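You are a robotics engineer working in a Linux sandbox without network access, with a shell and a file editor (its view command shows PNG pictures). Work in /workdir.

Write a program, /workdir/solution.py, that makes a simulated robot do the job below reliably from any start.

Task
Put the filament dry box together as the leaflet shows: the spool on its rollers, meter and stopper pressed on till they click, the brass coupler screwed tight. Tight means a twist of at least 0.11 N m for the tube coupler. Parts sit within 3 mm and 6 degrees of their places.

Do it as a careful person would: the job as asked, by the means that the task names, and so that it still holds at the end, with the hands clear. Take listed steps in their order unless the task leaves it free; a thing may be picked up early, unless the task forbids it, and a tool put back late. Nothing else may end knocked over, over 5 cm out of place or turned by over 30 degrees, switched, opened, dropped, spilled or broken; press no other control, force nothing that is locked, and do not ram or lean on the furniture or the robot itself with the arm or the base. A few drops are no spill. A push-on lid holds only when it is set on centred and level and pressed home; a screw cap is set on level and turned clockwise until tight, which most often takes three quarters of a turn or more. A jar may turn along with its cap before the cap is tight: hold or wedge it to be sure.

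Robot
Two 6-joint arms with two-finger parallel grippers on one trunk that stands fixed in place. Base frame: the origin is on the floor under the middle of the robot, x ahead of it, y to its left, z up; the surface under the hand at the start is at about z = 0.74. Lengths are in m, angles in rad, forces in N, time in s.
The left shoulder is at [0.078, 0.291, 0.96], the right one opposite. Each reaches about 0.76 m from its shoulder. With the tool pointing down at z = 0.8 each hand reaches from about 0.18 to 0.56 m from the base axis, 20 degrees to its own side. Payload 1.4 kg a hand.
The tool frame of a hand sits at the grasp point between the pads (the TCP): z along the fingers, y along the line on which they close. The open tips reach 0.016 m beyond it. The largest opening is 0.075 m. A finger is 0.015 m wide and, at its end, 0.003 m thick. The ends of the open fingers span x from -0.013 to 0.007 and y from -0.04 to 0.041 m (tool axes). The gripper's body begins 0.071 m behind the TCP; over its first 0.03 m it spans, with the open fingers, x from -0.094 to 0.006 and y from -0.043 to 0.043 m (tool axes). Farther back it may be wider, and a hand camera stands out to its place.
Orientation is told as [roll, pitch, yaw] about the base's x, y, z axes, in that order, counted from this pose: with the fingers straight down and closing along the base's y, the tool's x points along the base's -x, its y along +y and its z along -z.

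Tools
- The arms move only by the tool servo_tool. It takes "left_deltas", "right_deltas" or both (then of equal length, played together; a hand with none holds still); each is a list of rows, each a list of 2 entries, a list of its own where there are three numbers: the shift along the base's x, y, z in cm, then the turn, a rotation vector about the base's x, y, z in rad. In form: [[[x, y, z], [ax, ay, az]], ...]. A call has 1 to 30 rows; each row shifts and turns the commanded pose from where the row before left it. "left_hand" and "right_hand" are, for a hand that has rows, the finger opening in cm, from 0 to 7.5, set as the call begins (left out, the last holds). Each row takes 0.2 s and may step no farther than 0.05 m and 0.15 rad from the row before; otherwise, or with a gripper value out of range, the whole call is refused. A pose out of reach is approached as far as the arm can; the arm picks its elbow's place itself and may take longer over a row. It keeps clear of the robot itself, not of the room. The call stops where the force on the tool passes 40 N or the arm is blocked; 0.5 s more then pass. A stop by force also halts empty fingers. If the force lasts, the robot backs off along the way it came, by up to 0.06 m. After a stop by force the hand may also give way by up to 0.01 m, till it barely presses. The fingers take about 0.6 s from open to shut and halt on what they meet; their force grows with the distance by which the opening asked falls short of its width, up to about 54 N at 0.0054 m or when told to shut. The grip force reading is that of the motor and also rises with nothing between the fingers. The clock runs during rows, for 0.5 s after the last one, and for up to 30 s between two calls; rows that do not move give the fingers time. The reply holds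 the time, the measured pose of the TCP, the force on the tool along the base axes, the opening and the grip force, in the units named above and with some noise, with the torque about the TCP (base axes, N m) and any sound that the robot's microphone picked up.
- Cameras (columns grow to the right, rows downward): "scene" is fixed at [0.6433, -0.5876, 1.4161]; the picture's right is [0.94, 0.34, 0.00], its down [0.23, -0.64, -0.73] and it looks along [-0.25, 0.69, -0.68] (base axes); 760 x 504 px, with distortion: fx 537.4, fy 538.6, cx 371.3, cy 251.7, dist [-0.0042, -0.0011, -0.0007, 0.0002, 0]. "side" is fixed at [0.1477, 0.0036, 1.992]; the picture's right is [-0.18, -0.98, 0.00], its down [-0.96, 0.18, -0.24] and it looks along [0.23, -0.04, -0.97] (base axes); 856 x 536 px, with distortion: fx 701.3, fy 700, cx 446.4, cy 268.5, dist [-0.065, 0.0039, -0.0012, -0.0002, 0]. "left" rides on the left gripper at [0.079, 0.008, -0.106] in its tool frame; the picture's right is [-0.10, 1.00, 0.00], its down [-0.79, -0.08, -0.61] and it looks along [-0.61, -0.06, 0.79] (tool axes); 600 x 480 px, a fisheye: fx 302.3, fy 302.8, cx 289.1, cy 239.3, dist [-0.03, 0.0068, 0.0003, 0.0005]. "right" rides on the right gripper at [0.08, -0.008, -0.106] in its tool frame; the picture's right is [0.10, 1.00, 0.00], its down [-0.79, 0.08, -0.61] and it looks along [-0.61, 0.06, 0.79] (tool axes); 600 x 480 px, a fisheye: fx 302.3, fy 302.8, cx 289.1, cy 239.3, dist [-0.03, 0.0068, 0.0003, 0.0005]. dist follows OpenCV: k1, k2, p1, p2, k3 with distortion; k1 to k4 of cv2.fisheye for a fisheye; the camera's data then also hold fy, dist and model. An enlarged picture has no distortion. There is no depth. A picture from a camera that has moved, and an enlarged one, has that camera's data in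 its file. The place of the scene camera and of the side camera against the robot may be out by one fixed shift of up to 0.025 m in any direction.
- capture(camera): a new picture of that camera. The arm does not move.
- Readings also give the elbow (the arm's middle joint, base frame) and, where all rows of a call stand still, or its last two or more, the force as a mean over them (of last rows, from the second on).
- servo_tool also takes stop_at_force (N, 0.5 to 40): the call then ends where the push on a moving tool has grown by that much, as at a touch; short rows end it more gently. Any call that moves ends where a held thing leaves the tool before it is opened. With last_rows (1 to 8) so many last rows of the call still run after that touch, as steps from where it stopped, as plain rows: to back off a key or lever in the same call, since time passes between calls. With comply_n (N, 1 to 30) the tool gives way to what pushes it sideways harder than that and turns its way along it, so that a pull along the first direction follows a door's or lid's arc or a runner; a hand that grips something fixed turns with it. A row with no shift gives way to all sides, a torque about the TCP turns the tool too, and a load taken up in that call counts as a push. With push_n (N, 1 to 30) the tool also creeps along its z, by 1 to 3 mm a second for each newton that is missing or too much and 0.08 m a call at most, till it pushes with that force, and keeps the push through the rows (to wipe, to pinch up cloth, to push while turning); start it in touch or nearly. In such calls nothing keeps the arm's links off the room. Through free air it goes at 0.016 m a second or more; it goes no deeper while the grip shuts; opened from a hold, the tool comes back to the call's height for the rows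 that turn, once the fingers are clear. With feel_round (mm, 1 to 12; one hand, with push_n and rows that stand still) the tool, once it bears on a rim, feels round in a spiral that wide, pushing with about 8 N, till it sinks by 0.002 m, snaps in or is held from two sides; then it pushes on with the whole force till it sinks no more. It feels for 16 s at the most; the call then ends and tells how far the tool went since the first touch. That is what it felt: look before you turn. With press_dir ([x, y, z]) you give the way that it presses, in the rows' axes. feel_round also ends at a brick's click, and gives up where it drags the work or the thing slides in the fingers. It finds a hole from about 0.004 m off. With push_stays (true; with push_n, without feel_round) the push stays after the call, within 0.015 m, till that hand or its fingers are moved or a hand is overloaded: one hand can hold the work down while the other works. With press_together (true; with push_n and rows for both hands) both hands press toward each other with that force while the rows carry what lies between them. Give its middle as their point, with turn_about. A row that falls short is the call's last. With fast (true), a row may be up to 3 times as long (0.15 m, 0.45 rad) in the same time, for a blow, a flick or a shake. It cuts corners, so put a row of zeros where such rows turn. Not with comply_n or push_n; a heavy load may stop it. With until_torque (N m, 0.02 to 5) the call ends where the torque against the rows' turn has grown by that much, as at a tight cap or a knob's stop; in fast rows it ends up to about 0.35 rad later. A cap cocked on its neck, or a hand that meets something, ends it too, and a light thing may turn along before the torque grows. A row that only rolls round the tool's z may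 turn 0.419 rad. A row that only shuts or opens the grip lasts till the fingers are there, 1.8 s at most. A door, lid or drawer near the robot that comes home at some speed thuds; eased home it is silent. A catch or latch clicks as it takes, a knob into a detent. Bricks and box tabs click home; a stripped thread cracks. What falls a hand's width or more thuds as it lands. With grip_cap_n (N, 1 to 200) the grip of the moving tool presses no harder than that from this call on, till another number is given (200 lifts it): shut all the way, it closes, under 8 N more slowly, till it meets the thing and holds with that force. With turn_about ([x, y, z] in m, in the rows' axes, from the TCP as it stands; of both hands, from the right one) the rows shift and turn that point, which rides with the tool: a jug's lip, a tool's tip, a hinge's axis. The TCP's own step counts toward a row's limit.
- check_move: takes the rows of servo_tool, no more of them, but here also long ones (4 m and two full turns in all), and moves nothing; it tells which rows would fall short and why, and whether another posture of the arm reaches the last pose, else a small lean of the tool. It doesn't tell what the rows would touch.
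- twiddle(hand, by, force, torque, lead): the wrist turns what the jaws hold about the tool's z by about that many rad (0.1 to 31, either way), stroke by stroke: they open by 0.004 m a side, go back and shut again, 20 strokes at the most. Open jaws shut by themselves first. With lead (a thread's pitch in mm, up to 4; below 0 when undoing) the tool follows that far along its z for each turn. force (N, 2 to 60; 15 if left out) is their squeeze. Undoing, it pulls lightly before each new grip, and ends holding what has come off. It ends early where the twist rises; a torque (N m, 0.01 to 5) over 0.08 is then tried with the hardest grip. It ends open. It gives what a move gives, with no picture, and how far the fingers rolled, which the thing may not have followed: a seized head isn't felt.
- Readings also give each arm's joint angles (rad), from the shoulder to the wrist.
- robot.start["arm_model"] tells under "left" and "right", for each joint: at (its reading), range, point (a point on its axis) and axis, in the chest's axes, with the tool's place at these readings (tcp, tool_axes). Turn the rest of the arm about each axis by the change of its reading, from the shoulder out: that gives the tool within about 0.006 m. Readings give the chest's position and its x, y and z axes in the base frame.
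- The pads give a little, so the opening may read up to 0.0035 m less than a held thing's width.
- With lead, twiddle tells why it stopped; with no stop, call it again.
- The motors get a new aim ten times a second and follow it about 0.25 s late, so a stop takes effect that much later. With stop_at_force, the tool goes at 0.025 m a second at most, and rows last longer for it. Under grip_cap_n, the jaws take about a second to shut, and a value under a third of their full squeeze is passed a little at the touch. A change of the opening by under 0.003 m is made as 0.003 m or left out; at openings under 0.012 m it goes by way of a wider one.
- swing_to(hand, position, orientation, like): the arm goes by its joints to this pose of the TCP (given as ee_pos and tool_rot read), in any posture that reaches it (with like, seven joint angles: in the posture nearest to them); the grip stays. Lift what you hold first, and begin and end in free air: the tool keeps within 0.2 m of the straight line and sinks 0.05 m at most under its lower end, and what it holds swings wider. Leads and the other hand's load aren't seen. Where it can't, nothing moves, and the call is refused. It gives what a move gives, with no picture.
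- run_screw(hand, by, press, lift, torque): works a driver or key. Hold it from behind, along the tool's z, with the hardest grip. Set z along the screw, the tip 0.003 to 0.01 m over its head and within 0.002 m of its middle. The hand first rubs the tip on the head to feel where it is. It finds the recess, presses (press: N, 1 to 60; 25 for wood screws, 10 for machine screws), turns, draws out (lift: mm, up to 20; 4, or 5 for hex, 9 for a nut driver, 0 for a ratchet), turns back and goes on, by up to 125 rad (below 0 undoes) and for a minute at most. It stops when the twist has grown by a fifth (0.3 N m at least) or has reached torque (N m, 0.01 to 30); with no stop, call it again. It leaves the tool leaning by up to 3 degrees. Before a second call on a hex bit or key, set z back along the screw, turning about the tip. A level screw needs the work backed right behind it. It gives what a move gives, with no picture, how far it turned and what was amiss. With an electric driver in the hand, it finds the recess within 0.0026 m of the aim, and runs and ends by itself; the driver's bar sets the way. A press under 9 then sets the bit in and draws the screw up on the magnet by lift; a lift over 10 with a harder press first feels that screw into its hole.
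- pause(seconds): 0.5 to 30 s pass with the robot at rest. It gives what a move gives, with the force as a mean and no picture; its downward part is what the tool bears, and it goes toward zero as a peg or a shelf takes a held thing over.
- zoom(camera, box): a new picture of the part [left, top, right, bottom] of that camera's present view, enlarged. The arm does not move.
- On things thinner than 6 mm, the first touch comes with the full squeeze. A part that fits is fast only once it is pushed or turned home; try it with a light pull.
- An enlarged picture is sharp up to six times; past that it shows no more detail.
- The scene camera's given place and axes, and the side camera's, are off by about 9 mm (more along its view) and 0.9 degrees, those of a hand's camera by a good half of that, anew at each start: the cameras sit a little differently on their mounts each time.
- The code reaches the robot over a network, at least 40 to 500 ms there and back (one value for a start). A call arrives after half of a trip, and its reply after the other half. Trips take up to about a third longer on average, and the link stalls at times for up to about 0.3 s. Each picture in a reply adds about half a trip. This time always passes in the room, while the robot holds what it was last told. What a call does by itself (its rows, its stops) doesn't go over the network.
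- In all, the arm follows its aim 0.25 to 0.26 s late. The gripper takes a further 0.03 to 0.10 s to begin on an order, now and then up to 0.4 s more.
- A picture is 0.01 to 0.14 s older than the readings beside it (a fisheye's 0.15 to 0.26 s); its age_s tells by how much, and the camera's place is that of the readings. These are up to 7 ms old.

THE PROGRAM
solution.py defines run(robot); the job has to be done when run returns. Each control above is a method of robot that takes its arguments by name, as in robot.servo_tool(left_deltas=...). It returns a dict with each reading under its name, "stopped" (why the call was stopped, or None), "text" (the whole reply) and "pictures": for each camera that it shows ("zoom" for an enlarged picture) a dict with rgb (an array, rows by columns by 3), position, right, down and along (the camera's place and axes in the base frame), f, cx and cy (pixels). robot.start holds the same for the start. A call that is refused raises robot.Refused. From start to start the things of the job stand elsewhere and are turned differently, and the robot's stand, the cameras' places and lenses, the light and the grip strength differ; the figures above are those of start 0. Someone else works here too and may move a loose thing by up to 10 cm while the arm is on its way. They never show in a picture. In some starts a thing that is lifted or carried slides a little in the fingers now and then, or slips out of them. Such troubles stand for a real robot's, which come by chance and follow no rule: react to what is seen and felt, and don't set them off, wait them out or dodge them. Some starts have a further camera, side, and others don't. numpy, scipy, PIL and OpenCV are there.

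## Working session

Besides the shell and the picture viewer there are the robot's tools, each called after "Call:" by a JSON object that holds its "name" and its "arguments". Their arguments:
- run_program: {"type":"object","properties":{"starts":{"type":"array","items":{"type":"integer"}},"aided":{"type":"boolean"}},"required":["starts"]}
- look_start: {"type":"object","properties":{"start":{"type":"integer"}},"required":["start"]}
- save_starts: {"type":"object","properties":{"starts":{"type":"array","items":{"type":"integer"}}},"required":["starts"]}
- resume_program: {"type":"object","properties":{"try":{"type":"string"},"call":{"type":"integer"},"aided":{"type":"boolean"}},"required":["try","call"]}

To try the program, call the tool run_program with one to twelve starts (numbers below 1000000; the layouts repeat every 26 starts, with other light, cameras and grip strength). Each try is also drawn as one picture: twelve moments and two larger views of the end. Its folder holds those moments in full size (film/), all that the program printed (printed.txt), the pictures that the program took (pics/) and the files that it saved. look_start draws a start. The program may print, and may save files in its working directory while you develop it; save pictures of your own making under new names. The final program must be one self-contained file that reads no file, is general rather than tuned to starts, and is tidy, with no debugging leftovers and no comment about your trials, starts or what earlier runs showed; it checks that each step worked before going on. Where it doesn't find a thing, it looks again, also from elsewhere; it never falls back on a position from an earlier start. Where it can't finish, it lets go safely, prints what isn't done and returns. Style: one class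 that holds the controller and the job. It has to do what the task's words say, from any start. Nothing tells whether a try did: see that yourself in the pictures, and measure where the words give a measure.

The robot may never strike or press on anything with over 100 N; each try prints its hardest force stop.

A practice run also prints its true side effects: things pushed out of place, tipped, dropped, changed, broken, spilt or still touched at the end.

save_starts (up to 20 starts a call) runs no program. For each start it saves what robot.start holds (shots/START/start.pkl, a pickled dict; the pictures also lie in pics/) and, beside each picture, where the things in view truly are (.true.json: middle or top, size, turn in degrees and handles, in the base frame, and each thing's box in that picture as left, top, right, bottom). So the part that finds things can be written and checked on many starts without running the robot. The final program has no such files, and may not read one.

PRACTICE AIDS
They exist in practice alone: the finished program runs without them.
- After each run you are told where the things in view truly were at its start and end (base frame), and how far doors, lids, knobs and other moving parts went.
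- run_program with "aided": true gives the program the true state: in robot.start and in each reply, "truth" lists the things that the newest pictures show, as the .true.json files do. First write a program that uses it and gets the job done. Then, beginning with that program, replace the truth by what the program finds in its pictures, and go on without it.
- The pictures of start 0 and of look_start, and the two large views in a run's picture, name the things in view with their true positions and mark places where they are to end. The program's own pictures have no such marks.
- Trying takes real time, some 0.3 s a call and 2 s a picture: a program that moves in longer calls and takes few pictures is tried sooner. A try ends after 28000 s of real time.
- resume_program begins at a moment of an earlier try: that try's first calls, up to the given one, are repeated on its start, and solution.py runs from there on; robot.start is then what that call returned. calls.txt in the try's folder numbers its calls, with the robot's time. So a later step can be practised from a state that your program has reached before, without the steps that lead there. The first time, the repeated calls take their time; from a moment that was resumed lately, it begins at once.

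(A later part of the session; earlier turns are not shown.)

```bash
cd /workdir && sed -n '/^\[95 /,/^\[121 /p' runs/032_start32/log.txt | cut -c1-200; echo; sed -n '/^\[281 /,/^\[296 /p' runs/032_start62/log.txt | cut -c1-200; echo;  sed -n '/^\[43 /,/^\[96 /p' runs/032_start49/log.txt | cut -c1-220
```

```text
[95 278s]   refit base sup 0.68 seen 0.22 moved [ 0.  -1.   1.4 -0.5 -1.3 -0.8]
[95 278s]   refit roller 1 sup 0.78 seen 0.57 moved [-0.1 -1.   1.   3.3  3.3 -1.1]
[95 278s]   judge roller 1 seated [1.3 0.6] 0.7deg False 0.00 [([256.0, -111.0, 12.5], 227.0, 34), ([37.0, -1.0, 22.5], 0.0, 11)]
[95 278s] PLACED roller 1 [([256.0, -111.0, 12.5], 227.0, 34), ([37.0, -1.0, 22.5], 0.0, 11)]
[95 278s] TAKE roller 2 right cost 0.91 width 16 tilt 18 to base
[97 286s]   refit roller 2 sup 0.59 seen 0.70 moved [ -1.1   0.2  -0.6   3.1 -13.4  12.5]
[99 291s]   settle [5.  0.2 1.3] -> [ 0.4  0.4  1.  -7.2  9.6 -1.7] 1 steps
[100 293s]   MOVED roller to [ 353. -415.  758.] from [[344.0, -408.0, 758.0], [454.0, -189.0, 768.0]]
[101 293s]   refit roller 2 sup 0.19 seen 0.61 moved [  0.    0.6   0.2 -14.8  12.2  28.3]
[106 303s]   settle [ -3.8   5.  -10.7] -> [ -5.9   5.6  -5.2  31.9 -24.5   9.9] 5 steps
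[107 306s]   MOVED roller to [ 351. -422.  756.] from [[355.0, -417.0, 758.0], [455.0, -189.0, 768.0]]
Trying again: the right hand met something.
[109 310s]   entered False [292.8  16.8] 48.9deg [([244.0, -105.0, 31.5], 241.0, 44), ([37.0, -1.0, 22.5], 0.0, 11)]
[111 313s]   hold open 15.3 sup 0.46 seen 0.46 moved [  5.2  -0.    7.   -1.  -44.2 -17.5]
[113 322s]   hold open 15.1 sup 0.62 seen 0.46 moved [ 0.   0.  -0.   0.   0.1  2.7]
[116 329s]   lower: off [-0.6 -0.3  0.1] F [-0.7 -0.7  5.9] 2 steps
[119 335s]   MOVED roller to [369.   1. 757.] from [[361.0, -7.0, 756.0], [455.0, -189.0, 768.0]]
[120 335s]   refit roller 2 sup 0.05 seen 0.68 moved [  7.3   7.8  -0.4 -55.9  43.2 -13.8]
Trying again: the roller 2 is not where it was.
[120 335s] FIND roller 2 [357.4 -19.8 756.2]
    cand roller 1 levels 1s [(39, 80, [376, 0, 754]), (34, 60, [374, -3, 759])]
[128 355s]   found [375.7  -0.5 753.8] z-axis [-0.68, 0.73, 0.04] [([0.369, 0.001, 0.757], 169), ([0.455, -0.189, 0.768], 11)]
[128 355s] TAKE roller 2 right cost 0.86 width 16 tilt 19 to base
[130 363s]   refit roller 2 sup 0.68 seen 0.69 moved [ -0.7  -0.9   1.9 -14.9 -37.7  21.7]
[132 368s]   settle [1.6 3.1 2.9] -> [-0.7  0.9  1.1  0.9  5.8  0.3] 1 steps
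[134 370s]   refit roller 2 sup 0.67 seen 0.67 moved [ 0.   0.  -0.1 -0.6 -0.2  0.8]
[135 373s]   settle [ 1.6  0.8 -0.9] -> [-0.6 -0.5 -1.1 -6.   0.5  3.9] 1 steps
[138 378s]   hold open 15.3 sup 0.63 seen 0.45 moved [ 0.3  0.1  0.6 -0.   3.9  6.5]
[141 390s]   hold open 15.3 sup 0.77 seen 0.45 moved [ 0.1  0.  -0.2  0.1  0.8 -0.1]
[142 390s]   refit base sup 0.68 seen 0.20 moved [-0.3  1.3 -0.9  0.7  0.7  0.5]
[144 394s]   hold open 15.3 sup 0.77 seen 0.45 moved [-0.1 -0.   0.1  0.1 -0.1 -0.1]
[145 394s]   refit base sup 0.66 seen 0.19 moved [ 0.5 -0.1 -0.1  0.2 -0.6  1.3]
[147 399s]   settle [ 1.6  2.4 -2.1] -> [  0.2   0.    0.4 -11.3  -4.4  -5.6] 2 steps
[148 399s]   hold open 15.3 sup 0.78 seen 0.45 moved [ 0.   0.  -0.1  0.1  0.1 -0.4]
[149 399s]   refit base sup 0.65 seen 0.18 moved [ 0.   0.  -0.  -0.7 -0.1 -1.1]
[149 399s]   settle [0.4 0.  0.3] -> [  0.4   0.    0.3 -11.9  -4.6  -7.1] 0 steps
[150 403s]   dip: off [-2.2 -1.4 12.3] rim 17.5
[153 409s]   lower: off [-0.5  0.1  1.8] F [ 1.6 -0.4  3.7] 3 steps
[154 409s]   hold open 15.3 sup 0.78 seen 0.32 moved [  0.3  -0.1  -0.2   0.2 -32.5  -2.6]
[155 409s]   refit base sup 0.66 seen 0.18 moved [-0.4 -0.1  0.   0.1  0.6  2. ]
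[155 409s]   entered True [0.3 1.9] 2.0deg [([-36.0, 1.0, 23.5], 2.0, 145), ([37.0, -1.0, 22.5], 0.0, 11)]
[159 417s]   refit base sup 0.65 seen 0.19 moved [ 0.2 -0.2  1.   1.  -0.7 -1.5]
[159 417s]   refit roller 2 sup 0.74 seen 0.57 moved [-0.   1.  -1.  -0.  41.9 -0.4]
[159 417s]   judge roller 2 seated [0.2 0.1] 0.5deg False 0.00 [([-36.0, 1.0, 22.5], 0.0, 146), ([37.0, -1.0, 22.5], 0.0, 11)]
[159 417s] PLACED roller 2 [([-36.0, 1.0, 22.5], 0.0, 146), ([37.0, -1.0, 22.5], 0.0, 11)]
[159 417s] TAKE cartridge 1 right cost 0.00 width 22 tilt 1 to base
[161 425s]   refit cartridge 1 sup 0.39 seen 0.51 moved [ 1.   1.8  1.5 -0.1 -6.9  8.5]
[164 431s]   settle [ 0.8 -0.5  3.6] -> [-0.1  0.5  0.7  5.5  7.6 -1.3] 2 steps
[166 434s]   refit cartridge 1 sup 0.47 seen 0.59 moved [-0.  -0.4 -0.3 -0.4  0.9 -2.4]
[167 436s]   settle [1.2 0.8 1. ] -> [ 1.3  0.3  0.7 -6.8 -6.7 -1.4] 1 steps
[170 442s]   hold open 21.6 sup 0.48 seen 0.41 moved [ 0.1  0.2 -0.1 -4.  -3.7 -7.1]
[172 449s]   hold open 21.6 sup 0.50 seen 0.42 moved [-0.   0.1  0.1 -0.8  0.2 -3.8]
[173 449s]   refit base sup 0.50 seen 0.11 moved [-1.1  0.5 -0.9  0.1 -0.7 -0.6]
[175 453s]   hold open 21.6 sup 0.47 seen 0.43 moved [-0.  -0.1  0.1  0.2  0.4  3.2]
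[176 453s]   refit base sup 0.52 seen 0.11 moved [ 0.8  0.1 -0.2 -0.3  0.2  3.5]
[177 457s]   settle [ 3.3  1.  -1.1] -> [ 0.   0.3 -0.3 -1.2  2.4  9.6] 1 steps
[178 457s]   hold open 21.6 sup 0.48 seen 0.41 moved [ 0.1  0.1 -0.2  0.3 -0.7 -5.3]
[179 457s]   refit base sup 0.55 seen 0.11 moved [-0.1  0.   0.2  0.4 -0.9  0.9]
[179 457s]   settle [ 0.1  0.2 -0.3] -> [ 0.1  0.2 -0.3 -0.7  2.1  5.1] 0 steps
[180 462s]   dip: off [-1.2 -0.  13.5] rim 16.5
[183 467s]   lower: off [0.2 0.  1.2] F [ 4.1 -0.5  8.1] 3 steps
[184 467s]   hold open 21.6 sup 0.40 seen 0.33 moved [-0.2 -0.  -0.  -0.9 -4.8  2.2]
[185 467s]   refit base sup 0.55 seen 0.11 moved [ 0.1 -0.2 -0.4 -0.1  0.4 -0.7]
[185 467s]   entered True [0.3 1.6] 0.1deg [([79.0, 1.0, 37.5], 179.0, 0), ([-60.0, -123.0, 29.5], 39.0, 0)]
[189 476s]   refit base sup 0.54 seen 0.12 moved [-0.9  0.9  0.7 -0.6 -0.9  2.2]
[189 476s]   refit cartridge 1 sup 0.46 seen 0.45 moved [  0.   -1.1   0.1  -2.8  -2.8 -11.9]
[189 476s]   judge cartridge 1 seated [0.7 1.6] 0.7deg False 0.00 [([78.0, 1.0, 37.5], 179.0, 0), ([-60.0, -123.0, 29.5], 39.0, 0)]
[189 476s] PLACED cartridge 1 [([78.0, 1.0, 37.5], 179.0, 0), ([-60.0, -123.0, 29.5], 39.0, 0)]
[189 476s] TAKE cartridge 2 right cost 0.61 width 50 tilt 19 to base
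[191 484s]   refit cartridge 2 sup 0.45 seen 0.61 moved [ -0.5   0.1   1.3  -3.1  -4.6 -13.4]
[194 490s]   settle [0.9 1.6 4.7] -> [-0.1  0.   1.1 -3.5 -5.3  3.1] 2 steps
[196 492s]   refit cartridge 2 sup 0.51 seen 0.61 moved [-0.  -0.1 -0.8 -5.4 -1.1  6.3]
[198 496s]   settle [1.8 0.4 2.7] -> [ 0.1  1.   0.8  2.4  0.5 -0.6] 2 steps
[201 502s]   hold open 49.6 sup 0.50 seen 0.58 moved [ 0.9 -0.1 -1.  -4.6 -2.8 -0.4]
[204 517s]   hold open 49.6 sup 0.38 seen 0.58 moved [ -0.9   0.1   2.2   0.3 -77.    1.3]
[205 517s]   refit base sup 0.53 seen 0.11 moved [ 2.6 -1.5  0.4  0.5  1.9 -2.9]
[207 522s]   hold open 49.6 sup 0.43 seen 0.58 moved [  0.2   0.    0.1  -2.2 -23.4   1.8]
[208 522s]   refit base sup 0.48 seen 0.09 moved [-0.1  0.5 -0.   0.3 -0.3 -0.2]
[213 533s]   settle [3.5 1.9 0.7] -> [-0.2 -0.9  0.9  7.5  7.2  4.9] 5 steps
[214 533s]   hold open 49.6 sup 0.37 seen 0.57 moved [ 0.1  0.   0.2 -1.1  5.8 -0.7]
[215 533s]   refit base sup 0.46 seen 0.07 moved [ 0.4 -0.1  0.3  0.2 -0.1  1.5]
[219 542s]   settle [-0.2 -1.4  1.3] -> [ 0.6 -0.1  1.6 -8.   4.8  4.5] 4 steps
[220 542s]   hold open 49.6 sup 0.37 seen 0.58 moved [ 0.1  0.1  0.1 -1.4  3.3 -2.4]
[221 542s]   refit base sup 0.45 seen 0.08 moved [-0.2  0.2  0.1 -0.2 -0.1 -0.5]
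[221 542s]   settle [ 0.3 -0.2  1.7] -> [  0.3  -0.2   1.7 -11.4   7.    2.5] 0 steps
[222 547s]   dip: off [-1.4 -0.5 10.2] rim 16.5
[225 553s]   lower: off [0.8 1.4 2.1] F [-0.4 -1.7  4.7] 3 steps
[226 553s]   hold open 49.6 sup 0.45 seen 0.44 moved [ -0.2   0.1  -0.4  -2.7 -13.3   1.6]
[227 553s]   refit base sup 0.44 seen 0.08 moved [-0.2  0.7 -0.8 -0.6  0.2  3.4]
[227 553s]   entered True [1.3 3.2] 0.3deg [([78.0, 0.0, 37.5], 179.0, 0), ([-78.0, 0.0, 37.5], 180.0, 1)]
[231 562s]   refit base sup 0.48 seen 0.16 moved [ 0.7  0.6  1.1  1.2  0.7 -0.9]
[231 562s]   refit cartridge 2 sup 0.44 seen 0.51 moved [  0.7  -0.2  -4.4   0.7 -11.3   5.7]
[231 562s]   judge cartridge 2 seated [1.6 1.6] 1.0deg False 0.00 [([78.0, 0.0, 37.5], 179.0, 0), ([-79.0, 0.0, 37.5], 180.0, 0)]
[231 562s] PLACED cartridge 2 [([78.0, 0.0, 37.5], 179.0, 0), ([-79.0, 0.0, 37.5], 180.0, 0)]
[231 562s] INSPECT ['roller 1', 'roller 2', 'cartridge 1', 'cartridge 2']
[233 568s]   refit base sup 0.74 seen 0.32 moved [-1.4  0.  -1.3 -1.  -0.5 -1.8]
[234 568s]   refit base sup 0.68 seen 0.18 moved [-0.1 -0.1 -0.3 -0.2 -0.  -0. ]
[234 568s]   refit roller 1 sup 0.77 seen 0.59 moved [ 0.4  0.  -0.6  0.4 -2.2 -0.6]
[234 568s]   judge roller 1 seated [0.9 0. ] 0.6deg False 0.00 [([-37.0, 0.0, 22.5], 0.0, 146), ([36.0, -1.0, 22.5], 0.0, 11)]
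[235 568s]   refit base sup 0.72 seen 0.19 moved [-0.1  0.  -0.1  0.5  0.7 -0.6]
[235 568s]   refit roller 2 sup 0.71 seen 0.60 moved [ 0.1 -0.   0.1  7.   7.1  1.5]
[235 568s]   judge roller 2 seated [0.3 0.2] 0.9deg False 0.00 [([-37.0, 0.0, 22.5], 0.0, 146), ([36.0, -1.0, 22.5], 0.0, 11)]
[236 568s]   refit base sup 0.62 seen 0.16 moved [-0.1 -0.2  0.3  0.  -1.1 -0.1]
[236 568s]   refit cartridge 1 sup 0.48 seen 0.48 moved [  0.    0.2   0.5 -19.2 -11.5  -1.4]
[236 568s]   judge cartridge 1 seated [0.7 2.1] 1.8deg False 0.00 [([78.0, 0.0, 37.5], 179.0, 0), ([-79.0, 0.0, 37.5], 180.0, 0)]
[237 568s]   refit base sup 0.67 seen 0.13 moved [-0.1  0.1 -0.4  0.1  0.6 -0.8]
[237 568s]   refit cartridge 2 sup 0.38 seen 0.53 moved [ -0.    0.3   2.8  34.  -16.3 -13.8]
[237 568s]   judge cartridge 2 seated [1.7 1.2] 2.8deg False 0.00 [([78.0, 0.0, 37.5], 179.0, 0), ([-79.0, 0.0, 37.5], 180.0, 0)]
[237 568s] TAKE spool right cost 4.82 width 48 tilt 10 to board
[239 584s]   refit spool sup 0.43 seen 0.57 moved [  4.3  -4.8  -1.2 -22.6 -27.3  19.3]
[241 590s]   settle [-0.8 -0.5  3.4] -> [ -0.2   0.4   2.6   8.5 -10.2   1.7] 1 steps
[243 592s]   refit spool sup 0.43 seen 0.52 moved [ 0.   0.7 -0.9  2.6 -0.6 -0.6]
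[246 599s]   settle [ 2.3 -1.3  2.7] -> [ 0.4 -0.   0.8 11.7 -6.7  6. ] 3 steps
[249 604s]   hold open 46.9 sup 0.41 seen 0.51 moved [  -3.8   -1.2    5.3   32.7 -144.2  -38.6]
[252 619s]   hold open 46.9 sup 0.51 seen 0.52 moved [-0.  -0.2 -0.5  4.9 -2.3 -7. ]
[255 628s]   lower: off [3.2 0.3 1.7] F [-0.5 -0.7  2.6] 2 steps
[259 634s]   refit spool sup 0.48 seen 0.57 moved [ -2.5   0.6   0.3 -11.2   3.1   2.7]
[259 634s] TAKE spool right cost 0.00 width 44 tilt 1 to base
[262 646s]   refit spool sup 0.44 seen 0.57 moved [-1.6  1.5 -1.8 -5.8  9.1  3.7]
[263 650s]   settle [-0.1  0.3  1.6] -> [-0.1  0.3  1.6 -2.5 -6.8  2.7] 0 steps
[265 652s]   refit spool sup 0.52 seen 0.55 moved [-0.4 -0.2  0.1  2.3  5.6  2.1]
[267 656s]   settle [-1.7 -1.1 -1.8] -> [ 0.2 -0.2  1.1  4.9  7.9 -0. ] 2 steps
[270 661s]   hold open 43.9 sup 0.51 seen 0.52 moved [-0.   0.2 -0.2 -5.   0.8  1.8]
[272 669s]   hold open 43.9 sup 0.50 seen 0.52 moved [ 0.1  0.  -0.1 -0.7  1.4 -1.1]
[273 669s]   refit base sup 0.41 seen 0.11 moved [-1.9 -0.1  1.2 -0.5 -0.9 -1.3]
[275 675s]   hold open 43.9 sup 0.50 seen 0.52 moved [ 0.   0.   0.  -1.   0.5 -0.9]
[276 675s]   refit base sup 0.45 seen 0.12 moved [2.2 0.3 1.  0.3 0.  1. ]
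[278 680s]   hold open 43.9 sup 0.49 seen 0.52 moved [ 0.  -0.   0.1  0.5  0.5 -0.4]
[279 680s]   refit base sup 0.43 seen 0.10 moved [-0.3  0.4 -0.4  0.5  0.2  1.9]
[284 691s]   settle [ 0.6  1.5 -3.8] -> [-0.8  0.3  1.7 -8.  -8.9 -5.5] 5 steps
[285 691s]   hold open 43.9 sup 0.50 seen 0.52 moved [ 0.  -0.   0.   0.2  0.1 -0.7]
[286 691s]   refit base sup 0.45 seen 0.11 moved [ 0.1  0.2 -0.  -0.2 -0.   0.9]
[291 703s]   settle [-0.7  0.5  1.7] -> [  0.1   0.   -0.8 -21.   -7.4  -5.4] 5 steps
[292 703s]   hold open 43.9 sup 0.50 seen 0.52 moved [ 0.  -0.   0.1  0.3 -0.7 -0.2]
[293 703s]   refit base sup 0.44 seen 0.10 moved [-0.3  0.3 -0.2  0.2  0.   0.9]
[293 703s]   settle [-0.3  0.3 -0.9] -> [ -0.3   0.3  -0.9 -21.5  -7.2  -4.8] 0 steps
[294 709s]   dip: off [ 0.1 -2.4  1.1] rim 4.5
[296 713s]   lower: off [ 0.7 -1.2 -0.2] F [5.3 1.6 0.9] 2 steps
[297 713s]   hold open 43.9 sup 0.48 seen 0.52 moved [ 0.  -0.   0.1  0.1 -1.   0.5]
[298 713s]   refit base sup 0.42 seen 0.12 moved [ 0.6 -1.1  0.1 -0.   0.1 -0. ]
[298 713s]   entered True [0.2 0.3] 0.1deg [([0.0, 0.0, 79.5], 180.0, 40)]
[302 724s]   refit base sup 0.40 seen 0.16 moved [-1.2 -1.2  0.  -0.   0.2 -6.1]
[302 724s]   refit spool sup 0.49 seen 0.56 moved [-0.  -1.1 -0.1 -4.   7.8 -5.1]
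[302 724s]   judge spool seated [0.9 0.9] 0.4deg False 0.00 [([0.0, 0.0, 79.5], 180.0, 40)]
[302 724s] PLACED spool [([0.0, 0.0, 79.5], 180.0, 40)]
[302 724s] INSPECT ['cartridge 1', 'cartridge 2', 'spool']
[304 730s]   refit base sup 0.21 seen 0.07 moved [ 0.6  0.2 -0.2 -0.  -0.5  2.5]
[305 730s]   refit base sup 0.29 seen 0.04 moved [ 0.2  0.3 -0.4  0.1  0.   1.6]
[305 730s]   refit cartridge 1 sup 0.45 seen 0.15 moved [ 1.   1.2 -0.8 -8.8  4.7  2.8]
[305 730s]   judge cartridge 1 seated [2.  1.3] 2.0deg False 0.00 [([79.0, 0.0, 37.5], 179.0, 0), ([-78.0, 0.0, 37.5], 180.0, 0)]
[306 730s]   refit base sup 0.21 seen 0.01 moved [ 0.   0.3  0.2 -0.  -0.1 -0.1]
[306 730s]   refit cartridge 2 sup 0.34 seen 0.13 moved [  0.8   0.1  -0.2  -6.1  11.3 -12.9]
[306 730s]   judge cartridge 2 seated [2.4 1. ] 2.5deg False 0.00 [([79.0, 0.0, 37.5], 179.0, 0), ([-78.0, 0.0, 37.5], 180.0, 0)]
[307 730s]   refit base sup 0.33 seen 0.04 moved [ 0.5  0.8 -0.3 -0.1  0.  -0.1]
[307 730s]   refit spool sup 0.52 seen 0.47 moved [-0.   0.   0.2  0.   1.   2.8]
[307 730s]   judge spool seated [0.9 0.7] 0.4deg False 0.00 [([0.0, 0.0, 79.5], 180.0, 40)]
[307 730s] TAKE hood right cost 0.54 width 44 tilt 29 to base
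[309 742s]   refit hood sup 0.50 seen 0.75 moved [  3.2   1.   -0.6   2.9 -10.4   1.3]
[312 748s]   settle [-1.2  0.5  4.1] -> [-0.2 -1.   1.9 -2.6 -6.3 -0.9] 2 steps
[314 751s]   refit hood sup 0.50 seen 0.71 moved [-0.9 -0.5 -0.4 -0.5  2.  -0. ]
[315 753s]   settle [-1.7 -0.4 -1.1] -> [-1.  -0.1 -0.7  4.6 -1.8  0.1] 1 steps
[318 758s]   hold open 43.8 sup 0.53 seen 0.72 moved [ 0.5  0.1 -0.2 -0.5  3.4  0.9]
[319 765s]   !! ['stopped in row 5 (right hand): the held thing left the tool.']
Trying again: the hood slipped out of the fingers.
[320 766s] FIND hood [432.8  85.3 904.3]
    cand hood 1 levels 3s [(39, 82, [446, 68, 746]), (28, 71, [446, 68, 745]), (11, 48, [490, 16, 744])]
[331 798s]   found [442.4  65.5 829. ] z-axis [-0.04, -0.03, 1.0] [([0.433, 0.065, 0.829], 0)]
[331 798s] TAKE hood right cost 0.50 width 44 tilt 28 to base
[335 820s]   refit hood sup 0.53 seen 0.76 moved [ -4.4  -4.9  -1.8 -30.4  40.1  -2.4]
[336 823s]   settle [0.1 0.8 1.5] -> [ 0.1  0.8  1.5 -0.2 -4.9 -1.8] 0 steps
[338 825s]   refit hood sup 0.50 seen 0.72 moved [-0.4  0.1 -0.1 -0.6 -1.  -0.2]
[343 835s]   settle [-1.2 -0.6 -3.5] -> [-1.4 -1.7 -2.8 -3.  -1.9  6.5] 5 steps
[346 839s]   hold open 43.9 sup 0.52 seen 0.72 moved [ 0.3 -0.1 -0.  -2.3  1.2 -7.1]
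[348 849s]   hold open 43.9 sup 0.53 seen 0.72 moved [-0.   0.1 -0.  -1.1 -0.2 -0.1]
[349 849s]   refit base sup 0.32 seen 0.06 moved [-0.9 -0.9 -0.2 -0.5 -0.2  1. ]
[351 855s]   hold open 43.9 sup 0.53 seen 0.73 moved [-0.   0.  -0.  -0.2 -0.   0. ]
[352 855s]   refit base sup 0.28 seen 0.05 moved [-0.1  0.7  0.2  0.3  0.2 -0.7]
[354 863s]   hold open 43.9 sup 0.50 seen 0.63 moved [-0.1 -0.   0.  -0.  -0.9  0.2]
[355 863s]   refit base sup 0.41 seen 0.13 moved [ 2.8 -0.5  0.6 -0.1  0.2  1. ]
< truncated lines 180-400 >
... [-3.2 -1.3  4.6] T [-230. -110.   70.] [(-134.0, 0.908), (90.0, 0.837)]
[648 1473s]   stroke 5 [   0.2    0.4   -0.2    3.    -3.3 -244. ] F [-4.  -1.5  4.4] T [-290.  -30.   50.] [(-147.0, 0.908), (90.0, 0.837)]
[649 1476s]   stroke 5 [  -0.     1.5    0.1    0.1    2.3 -240.2] F [-3.8 -2.3  4.6] T [-160.    0.   90.] [(-161.0, 0.908), (90.0, 0.837)]
[650 1478s]   stroke 5 [   0.4    0.2   -0.1    9.6   -4.1 -246.5] F [-3.  -1.2  4.4] T [-300.  150.   80.] [(-175.0, 0.908), (90.0, 0.837)]
[651 1480s]   stroke 5 [  -0.3    1.     0.     1.2    1.5 -244.9] F [-3.1 -2.3  4.6] T [-250.  200.   60.] [(171.0, 0.908), (90.0, 0.838)]
[652 1483s]   stroke 5 [   1.3    0.3   -0.1   -2.4    5.9 -245.1] F [-3.1 -2.1  4.5] T [-180.  190.  100.] [(157.0, 0.908), (90.0, 0.837)]
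[653 1485s]   stroke 5 [   0.2    0.2    0.2    2.4    1.4 -243.5] F [-3.6 -2.4  4.3] T [-160.  130.   80.] [(143.0, 0.908), (90.0, 0.838)]
[654 1488s]   stroke 3 [  -0.3    0.     0.4    4.7   -2.1 -154.7] F [-3.4 -1.5  4.3] T [-130.   90.   50.] [(134.0, 0.908), (90.0, 0.838)]
[657 1490s]   refit hood sup 0.48 seen 0.16 moved [ 0.  -0.2 -0.5  1.7 -0.1 -0.2]
[657 1490s]   refit coupler sup 0.71 seen 0.70 moved [  0.5  -0.6   0.4 -20.3  36.7   4.6]
[657 1490s]   judge coupler seated [1.3 2.9] 0.9deg False 1.53 [([-75.0, -16.0, 162.5], 224.0, 0)]
[657 1490s] TAKE coupler right cost 3.47 width 22 tilt 30 to hood
[660 1503s]   refit coupler sup 0.77 seen 0.70 moved [  0.2  -2.2   0.3  15.2  -8.8 -11.7]
[661 1506s]   settle [-0.1  1.2  0.6] -> [-0.1  1.2  0.6  1.9 -0.4 -1.4] 0 steps
[663 1508s]   refit coupler sup 0.69 seen 0.70 moved [-0.4  0.3 -0.8 -0.   2.4 -5.7]
[663 1508s]   settle [0.3 0.6 1.2] -> [ 0.3  0.6  1.2 -1.  -4.4 -0.3] 0 steps
[666 1515s]   stroke 1 [ -0.4  -0.6   0.1   3.1  -4.8 -53. ] F [4.7 1.2 5.1] T [ 40. 180.  30.] [(131.0, 0.908), (90.0, 0.837)]
[667 1517s]   stroke 1 [ -0.2  -0.2   0.3  -0.5   4.  -38.7] F [4.5 1.3 5.2] T [20.  0. 50.] [(128.0, 0.908), (90.0, 0.837)]
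[668 1518s]   stroke 1 [ -0.3   0.   -0.   -1.    0.7 -48.6] F [4.6 1.5 5.2] T [ 20. -20.  30.] [(126.0, 0.907), (90.0, 0.837)]
[669 1520s]   stroke 1 [ -0.2   0.1   0.1  -0.9  -1.  -49.6] F [4.3 0.9 5. ] T [ 60. -50.  60.] [(123.0, 0.907), (90.0, 0.837)]
[670 1522s]   stroke 5 [  -1.7    0.    -0.5    2.3   -0.9 -244.7] F [3.8 1.1 4.7] T [-40.  60.  60.] [(109.0, 0.907), (90.0, 0.837)]
[671 1525s]   stroke 5 [  -1.1    0.4   -0.1    1.     1.2 -238.7] F [3.1 1.4 4.8] T [  20. -180.  120.] [(95.0, 0.907), (90.0, 0.837)]
[672 1527s]   stroke 5 [  -1.1    1.3   -0.2    0.7   -2.4 -242.6] F [2.8 1.5 4.3] T [ -60. -100.   50.] [(82.0, 0.907), (90.0, 0.837)]
[673 1530s]   stroke 5 [  -0.9    1.1    0.    -0.7    1.4 -245.5] F [3.1 1.9 4.8] T [-130. -130.  100.] [(68.0, 0.907), (90.0, 0.837)]
[674 1532s]   stroke 5 [  -0.3    1.3   -0.9   -1.8    1.2 -240.5] F [-3.5 -1.8  4.2] T [-160. -140.   60.] [(54.0, 0.907), (90.0, 0.837)]
[675 1535s]   stroke 5 [  -0.4    1.4    0.1   -1.     1.  -245.3] F [-3.4 -2.   4.9] T [-180.  -70.   50.] [(40.0, 0.907), (90.0, 0.837)]
[676 1537s]   stroke 5 [   0.5    1.5   -0.1    1.7   -4.9 -243. ] F [-3.3 -1.8  4.8] T [-220.  -30.  110.] [(26.0, 0.907), (90.0, 0.837)]
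[677 1540s]   stroke 5 [   0.2    1.5    0.1   -0.6   -4.2 -243. ] F [-2.7 -1.8  4.7] T [-180.   80.   50.] [(12.0, 0.907), (90.0, 0.837)]
[678 1542s]   stroke 5 [   1.     0.9    0.1    4.7    2.8 -243.2] F [-2.7 -2.   4.2] T [-200.  150.   50.] [(-1.0, 0.907), (90.0, 0.837)]
[679 1545s]   stroke 5 [   0.9    0.8    0.1    2.4    0.6 -249.2] F [-2.5 -2.4  4. ] T [-80. 180.  80.] [(-16.0, 0.907), (90.0, 0.838)]
[680 1547s]   stroke 5 [  -0.1    1.    -0.1    4.2    5.7 -243. ] F [-3.7 -2.4  4. ] T [-170.  100.   30.] [(-30.0, 0.907), (90.0, 0.838)]
[681 1549s]   stroke 1 [  0.4  -0.   -0.   -0.6   2.  -50.3] F [-4.  -2.8  3.5] T [-150.  140.   50.] [(-33.0, 0.907), (90.0, 0.837)]
[684 1552s]   refit hood sup 0.46 seen 0.24 moved [ 0.2 -1.   0.9  0.2  4.9 -7.9]
[684 1552s]   refit coupler sup 0.70 seen 0.62 moved [ -1.4   1.2  -1.  -13.6  23.5   3. ]
[684 1552s]   judge coupler seated [0.8 1.4] 0.6deg False 1.99 [([-75.0, -15.0, 161.5], 57.0, 0)]
[684 1552s] TAKE coupler right cost 3.39 width 22 tilt 19 to hood
[687 1565s]   refit coupler sup 0.80 seen 0.69 moved [-1.7 -0.7  0.3 10.7 -1.7  6.3]
[689 1569s]   settle [-0.8  1.8  1.2] -> [-0.2  0.7  1.2 -2.2 -4.4  3.6] 1 steps
[691 1571s]   refit coupler sup 0.68 seen 0.62 moved [ 0.6 -0.3 -0.2 -3.1 -3.2 -1.6]
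[692 1574s]   settle [ 0.7 -1.7 -0.4] -> [ 0.4 -0.8  0.   4.4 -1.1 -2.9] 1 steps
[695 1580s]   stroke 1 [ -0.   -0.3   0.3  -2.    0.5 -42.8] F [3.7 1.1 5.1] T [  60. -110.   70.] [(-35.0, 0.907), (90.0, 0.837)]
[696 1581s]   stroke 1 [ -0.1  -0.1   0.1  -0.   -0.2 -48.1] F [3.9 1.9 5.4] T [-10. -30.  60.] [(-38.0, 0.907), (90.0, 0.837)]
[697 1583s]   stroke 1 [  0.1   0.1   0.    0.1   2.6 -48.2] F [3.9 1.7 5.2] T [  30. -160.   50.] [(-41.0, 0.907), (90.0, 0.837)]
[698 1584s]   stroke 1 [ -0.2   0.    0.   -2.4  -2.8 -50. ] F [4.3 1.8 5.6] T [  40. -100.   70.] [(-43.0, 0.907), (90.0, 0.837)]
[699 1587s]   stroke 5 [  -0.8    0.4   -0.1    6.    -0.8 -241.1] F [3.8 2.2 5.1] T [ -60. -150.   60.] [(-57.0, 0.907), (90.0, 0.837)]
[700 1589s]   stroke 5 [  -1.1    0.5   -0.4    0.8   -5.5 -247.8] F [4.1 2.3 5.5] T [-90. -30.  50.] [(-72.0, 0.907), (90.0, 0.837)]
[701 1592s]   stroke 5 [  -0.7    0.2    0.     0.     2.  -243. ] F [3.5 2.5 4.9] T [-160. -100.   80.] [(-85.0, 0.907), (90.0, 0.837)]
[702 1594s]   stroke 5 [   0.     0.7   -0.1    1.3   -1.8 -245.5] F [2.8 2.6 3.9] T [-180.  -70.   80.] [(-100.0, 0.907), (90.0, 0.837)]
[703 1597s]   stroke 5 [  -0.6    0.9   -0.6    1.5   -0.5 -238. ] F [-4.  -1.8  4.2] T [-220.  -60.   70.] [(-113.0, 0.907), (90.0, 0.837)]
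[704 1599s]   stroke 5 [   0.3    0.7   -0.2    2.4    0.6 -241.9] F [-3.7 -1.6  4.1] T [-230.  -10.   80.] [(-127.0, 0.907), (90.0, 0.837)]
[705 1602s]   stroke 5 [  -0.2    1.7   -0.     1.1    3.3 -244.9] F [-3.2 -2.1  4. ] T [-170.  110.   60.] [(-141.0, 0.907), (90.0, 0.837)]
[706 1604s]   stroke 5 [   0.7    1.2    0.1    5.5    1.4 -249.2] F [-3.6 -2.1  4. ] T [-70. 100. 100.] [(-156.0, 0.907), (90.0, 0.837)]
[707 1607s]   stroke 5 [   0.1    0.5    0.1    3.3    1.1 -241.9] F [-3.2 -2.   4.2] T [-120.  160.   60.] [(-170.0, 0.907), (90.0, 0.838)]
[708 1609s]   stroke 5 [   1.2   -0.    -0.1   -0.4    4.  -243.9] F [-3.3 -2.3  4.1] T [-80. 170.  60.] [(176.0, 0.907), (90.0, 0.837)]
[709 1612s]   stroke 5 [  -0.5   -0.     0.2    4.4   -2.9 -248.5] F [-3.6 -2.6  3.5] T [-110.  110.   80.] [(161.0, 0.907), (90.0, 0.838)]
[710 1614s]   stroke 3 [   1.     0.5   -0.1   -3.2    3.4 -151.4] F [-4.2 -2.3  3.8] T [-100.  120.   50.] [(153.0, 0.907), (90.0, 0.837)]
[713 1617s]   refit hood sup 0.45 seen 0.15 moved [ 0.4 -1.  -0.7  0.9 -6.2  3.3]
[713 1617s]   refit coupler sup 0.67 seen 0.70 moved [  0.7   1.1   0.5 -21.2  36.4   4.7]
[713 1617s]   judge coupler seated [1.5 2.1] 0.8deg False 2.47 [([-75.0, -15.0, 161.5], 243.0, 0)]
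[713 1617s] TAKE coupler right cost 3.62 width 22 tilt 20 to hood
[716 1630s]   refit coupler sup 0.77 seen 0.69 moved [-0.5 -0.9  0.7  7.8 -9.6  4.8]
[718 1635s]   settle [-1.6  1.9 -2.3] -> [-0.1 -0.   0.1 -2.4  0.3  0.8] 1 steps
[720 1637s]   refit coupler sup 0.70 seen 0.70 moved [-0.2  0.  -1.4 -1.   1.  -2.1]
[721 1640s]   settle [-0.   0.  -1.7] -> [-0.1 -0.3 -1.  -3.2  5.9 -5.7] 1 steps
[724 1646s]   stroke 1 [ -0.1  -0.3   0.2  -0.   -0.3 -41.1] F [4.2 1.3 5.7] T [ 0. 10. 50.] [(151.0, 0.907), (90.0, 0.837)]
[725 1648s]   stroke 1 [ -0.2  -0.1  -0.1   1.9  -0.2 -52.1] F [4.5 2.3 5.6] T [-20.  30.  80.] [(148.0, 0.907), (90.0, 0.837)]
[726 1649s]   stroke 1 [ -0.   -0.1  -0.1   2.    0.5 -48.8] F [4.5 2.  5.6] T [-20.  30.  30.] [(145.0, 0.907), (90.0, 0.837)]
[727 1651s]   stroke 1 [  0.4   0.1   0.1  -3.6   4.  -44.8] F [3.1 1.4 5.1] T [   0. -170.   60.] [(142.0, 0.907), (90.0, 0.838)]
[728 1653s]   stroke 5 [  -1.1    0.5   -0.1    1.8   -3.9 -242.4] F [3.5 1.8 5. ] T [-20.  60.  90.] [(128.0, 0.907), (90.0, 0.837)]
[729 1656s]   stroke 5 [  -0.7    0.4   -0.1   -1.2   -0.3 -245.7] F [3.6 2.2 5.1] T [ -20. -140.   60.] [(114.0, 0.906), (90.0, 0.837)]
[730 1658s]   stroke 5 [  -0.3    0.2   -0.1    2.1   -0.1 -242. ] F [3.4 2.6 4.3] T [-140. -120.   60.] [(101.0, 0.906), (89.0, 0.837)]
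[731 1661s]   stroke 5 [   0.     1.     0.    -0.6   -2.9 -244.3] F [-0.4  0.5  1.4] T [-180.  -20.   50.] [(87.0, 0.906), (89.0, 0.837)]
[732 1663s]   stroke 5 [  -0.3    0.8   -0.9   -1.1    0.9 -245.9] F [-3.8 -1.6  3.5] T [-210.  -80.   60.] [(73.0, 0.906), (89.0, 0.837)]
[733 1666s]   stroke 5 [   0.3    0.3   -0.     0.7   -3.7 -240.6] F [-3.1 -1.5  3.8] T [-240.  -30.   90.] [(59.0, 0.906), (89.0, 0.837)]
[734 1668s]   stroke 5 [  -0.6    1.9   -0.3    7.     4.3 -246.3] F [-3.2 -1.6  3.6] T [-210.   80.   80.] [(45.0, 0.906), (89.0, 0.837)]
[735 1671s]   stroke 5 [   0.5    0.6    0.2    3.3    0.9 -243.8] F [-2.2 -1.2  4.2] T [-150.  120.  110.] [(31.0, 0.906), (89.0, 0.837)]
[736 1673s]   stroke 5 [   0.4    0.5    0.1    1.1    1.4 -246.6] F [-3.2 -2.1  3.8] T [-160.  130.   40.] [(17.0, 0.906), (89.0, 0.837)]
[737 1676s]   stroke 5 [   0.4    0.1   -0.1    0.9    3.7 -246.2] F [-3.9 -2.8  3.1] T [-140.   60.   60.] [(3.0, 0.906), (89.0, 0.837)]
[738 1678s]   stroke 5 [   0.3    0.1    0.1   -1.6    0.2 -241.5] F [-3.9 -2.5  3. ] T [-140.   70.   90.] [(-11.0, 0.906), (89.0, 0.837)]
[739 1680s]   stroke 1 [  0.5   0.2   0.1  -1.8  -0.  -51.1] F [-3.  -1.5  3.7] T [-90. 130. 100.] [(-14.0, 0.906), (89.0, 0.837)]
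[742 1682s]   refit hood sup 0.48 seen 0.17 moved [ 0.  -0.2 -0.2 -2.   0.9 -0.2]
[742 1682s]   refit coupler sup 0.69 seen 0.67 moved [ -0.7   0.3   0.5 -14.5  26.2   4. ]
[742 1682s]   judge coupler seated [1.4 1.5] 0.8deg False 2.94 [([-74.7, -16.3, 160.5], 77.0, 0)]
[742 1682s] TAKE coupler right cost 3.38 width 22 tilt 19 to hood
[745 1695s]   refit coupler sup 0.78 seen 0.70 moved [-0.7 -1.8  0.2  8.6 -2.9  0.7]
[747 1699s]   settle [-1.4  2.5  2.2] -> [ 0.  -0.2  0.3  1.4  2.6 -1.4] 1 steps
[749 1702s]   refit coupler sup 0.67 seen 0.64 moved [ 0.  -0.2 -0.1 -1.8 -1.7 -1.7]
[750 1704s]   settle [-0.2 -0.7 -1.8] -> [ 0.2 -0.2  0.9  1.1 -2.9  1.6] 1 steps
[753 1710s]   stroke 1 [ -0.1  -0.3   0.3   0.1  -2.3 -37.8] F [4.7 1.9 5.6] T [-10. 140. 100.] [(-16.0, 0.906), (89.0, 0.837)]
[754 1712s]   stroke 1 [ -0.   -0.   -0.1  -0.    2.5 -42.2] F [4.2 1.9 5.5] T [-30. -60. 130.] [(-18.0, 0.906), (89.0, 0.837)]
[755 1714s]   stroke 1 [ -0.3  -0.2  -0.2   2.8  -5.  -51.7] F [4.8 1.8 5.5] T [ 30. 110. 190.] [(-21.0, 0.906), (89.0, 0.837)]
[756 1715s]   stroke 1 [ -0.   -0.   -0.1   1.9  -0.4 -48.1] F [4.7 1.2 5.6] T [-30.  90. 190.] [(-24.0, 0.906), (89.0, 0.837)]
[757 1717s]   stroke 1 [ -0.1   0.1  -0.1   0.1   1.6 -44.5] F [3.8 1.2 6.2] T [-10. -40. 230.] [(-26.0, 0.906), (89.0, 0.837)]
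[758 1719s]   stroke 1 [ -0.    0.2   0.1  -3.6   3.3 -46.2] F [3.4 1.8 5.6] T [  30. -110.  270.] [(-29.0, 0.906), (89.0, 0.837)]
[759 1720s]   stroke 1 [ -0.1  -0.   -0.1   3.4  -2.  -50.4] F [3.9 1.9 5.7] T [-20. -90. 230.] [(-31.0, 0.906), (89.0, 0.837)]
[760 1722s]   stroke 1 [ -0.1   0.3   0.    1.6  -0.7 -48.2] F [4.2 1.6 5.4] T [ 40.  70. 260.] [(-34.0, 0.906), (89.0, 0.837)]
[761 1724s]   stroke 1 [ -0.1   0.2  -0.1  -1.9   1.4 -48.8] F [4.2 1.5 5.5] T [ 50. -60. 210.] [(-37.0, 0.906), (89.0, 0.837)]
[762 1725s]   stroke 1 [ -0.    0.   -0.   -2.2   0.4 -37.1] F [3.9 1.6 5.2] T [ 10.  30. 340.] [(-38.0, 0.906), (89.0, 0.837)]
[766 1731s]   refit hood sup 0.50 seen 0.11 moved [ -1.1   2.4   1.1   3.    0.3 -13.2]
[766 1731s]   refit coupler sup 0.82 seen 0.62 moved [ 0.1 -0.2 -0.5 -9.3 -3.5  0.8]
[766 1731s]   judge coupler seated [0.9 1.4] 0.3deg True 3.01 [([-74.7, -15.3, 160.5], 53.0, 0)]
[766 1731s] PLACED coupler [([-74.7, -15.3, 160.5], 53.0, 0)]
[766 1731s] INSPECT ['hood', 'stopper', 'meter', 'coupler']
[768 1737s]   refit hood sup 0.68 seen 0.23 moved [-0.2 -0.8 -0.6 -0.8 -1.7 -4.1]
[769 1737s]   refit base sup 0.00 seen 0.00 moved [-0. -0. -0. -0.  0.  0.]
[769 1737s]   refit hood sup 0.75 seen 0.17 moved [ 0.2 -0.1 -0.2  0.2  0.2 -0.7]
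[769 1737s]   judge hood seated [0.4 0.2] 0.0deg False 0.00 [([1.0, 0.0, 91.5], 180.0, 0)]
[770 1737s]   refit hood sup 0.50 seen 0.11 moved [-0.2  0.1 -0.1  0.3  0.7  0.2]
[770 1737s]   refit stopper sup 0.73 seen 0.58 moved [ 0.2  0.4 -0.   0.8  2.2 -4. ]
[770 1737s]   judge stopper seated [0.2 1.4] 0.2deg True 0.00 [([-45.4, 22.2, 159.5], 174.0, 0)]
[771 1737s]   refit hood sup 0.56 seen 0.16 moved [ 0.2 -0.2  0.1 -0.5 -0.5  0.2]
[771 1737s]   refit meter sup 0.60 seen 0.76 moved [-0.1  0.1  0.8 -4.8 -2.5 -2.3]
[771 1737s]   judge meter seated [0.1 1. ] 1.0deg True 0.00 [([63.0, 0.1, 159.5], 179.0, 0)]
[772 1737s]   refit hood sup 0.54 seen 0.09 moved [-0.2  0.2  0.   0.6  0.8 -1.8]
[772 1737s]   refit coupler sup 0.66 seen 0.76 moved [ 0.4  0.6  0.4  5.7  0.6 -2.8]
[772 1737s]   judge coupler seated [0.3 1.8] 0.4deg True 3.01 [([-74.7, -15.3, 160.5], 53.0, 0)]
The dry box is put together.
[774 1752s] checkpoint end
CPU 247.310189269


[43 112s] checkpoint survey
[43 112s] TAKE stopper left cost 3.91 width 17 tilt 20 to board
[46 153s]   refit stopper sup 0.54 seen 0.82 moved [ -2.6   1.3  -0.6 -54.6 -56.8 -22.5]
[49 158s]   settle [ 1.6 -1.9  1.8] -> [ 0.3 -0.6  1.6 -3.1  5.9 -0.8] 2 steps
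[51 160s]   refit stopper sup 0.00 seen 0.00 moved [0. 0. 0. 0. 0. 0.]
[55 164s]   !! ["left hand out of reach, approached as far as the arm can: row 1 (row 1: the arm would meet the robot's body; short by 0.004 m and 0.035 rad)"]
Trying again: the left arm was stopped (out of reach).
[59 169s] TAKE stopper left cost 7.79 width 17 tilt 15 to board
[61 191s]   refit stopper sup 0.00 seen 0.00 moved [0. 0. 0. 0. 0. 0.]
[63 194s]   settle [ 1.3 -3.6  3.5] -> [-1.   1.3 -0.4 -0.3  9.9 -3.3] 1 steps
[65 196s]   refit stopper sup 0.00 seen 0.00 moved [0. 0. 0. 0. 0. 0.]
[68 199s]   !! ["left hand out of reach, approached as far as the arm can: row 1 (row 1: the arm would meet the robot's body; short by 0.003 m and 0.017 rad)"]
Trying again: the left arm was stopped (out of reach).
[72 204s] TAKE stopper right cost 7.86 width 17 tilt 14 to board
[77 242s]   refit stopper sup 0.00 seen 0.00 moved [0. 0. 0. 0. 0. 0.]
[78 244s]   settle [0.5 0.6 0.4] -> [ 0.5  0.6  0.4  1.3 -3.8  0.2] 0 steps
[80 245s]   refit stopper sup 0.00 seen 0.00 moved [0. 0. 0. 0. 0. 0.]
[83 249s]   settle [ 2.6  0.7 -1.8] -> [ 1.   0.7 -0.8 -8.  -3.9  0.2] 3 steps
[84 251s]   MOVED stopper to [ 196. -195.  748.] from [[195.0, -201.0, 748.0]]
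[86 253s]   hold open 16.2 sup 0.00 seen 0.00 moved [0. 0. 0. 0. 0. 0.]
[88 258s]   hold open 16.2 sup 0.43 seen 0.57 moved [ -1.9  -0.   -2.8   0.  -18.7   0.4]
[92 266s]   lower: off [-0.2  0.3 -0.8] F [-1.4 -2.5 11.7] 3 steps
[96 270s]   refit stopper sup 0.49 seen 0.82 moved [  -9.6    1.8    1.8    2.6 -104.2   -3.3]
```

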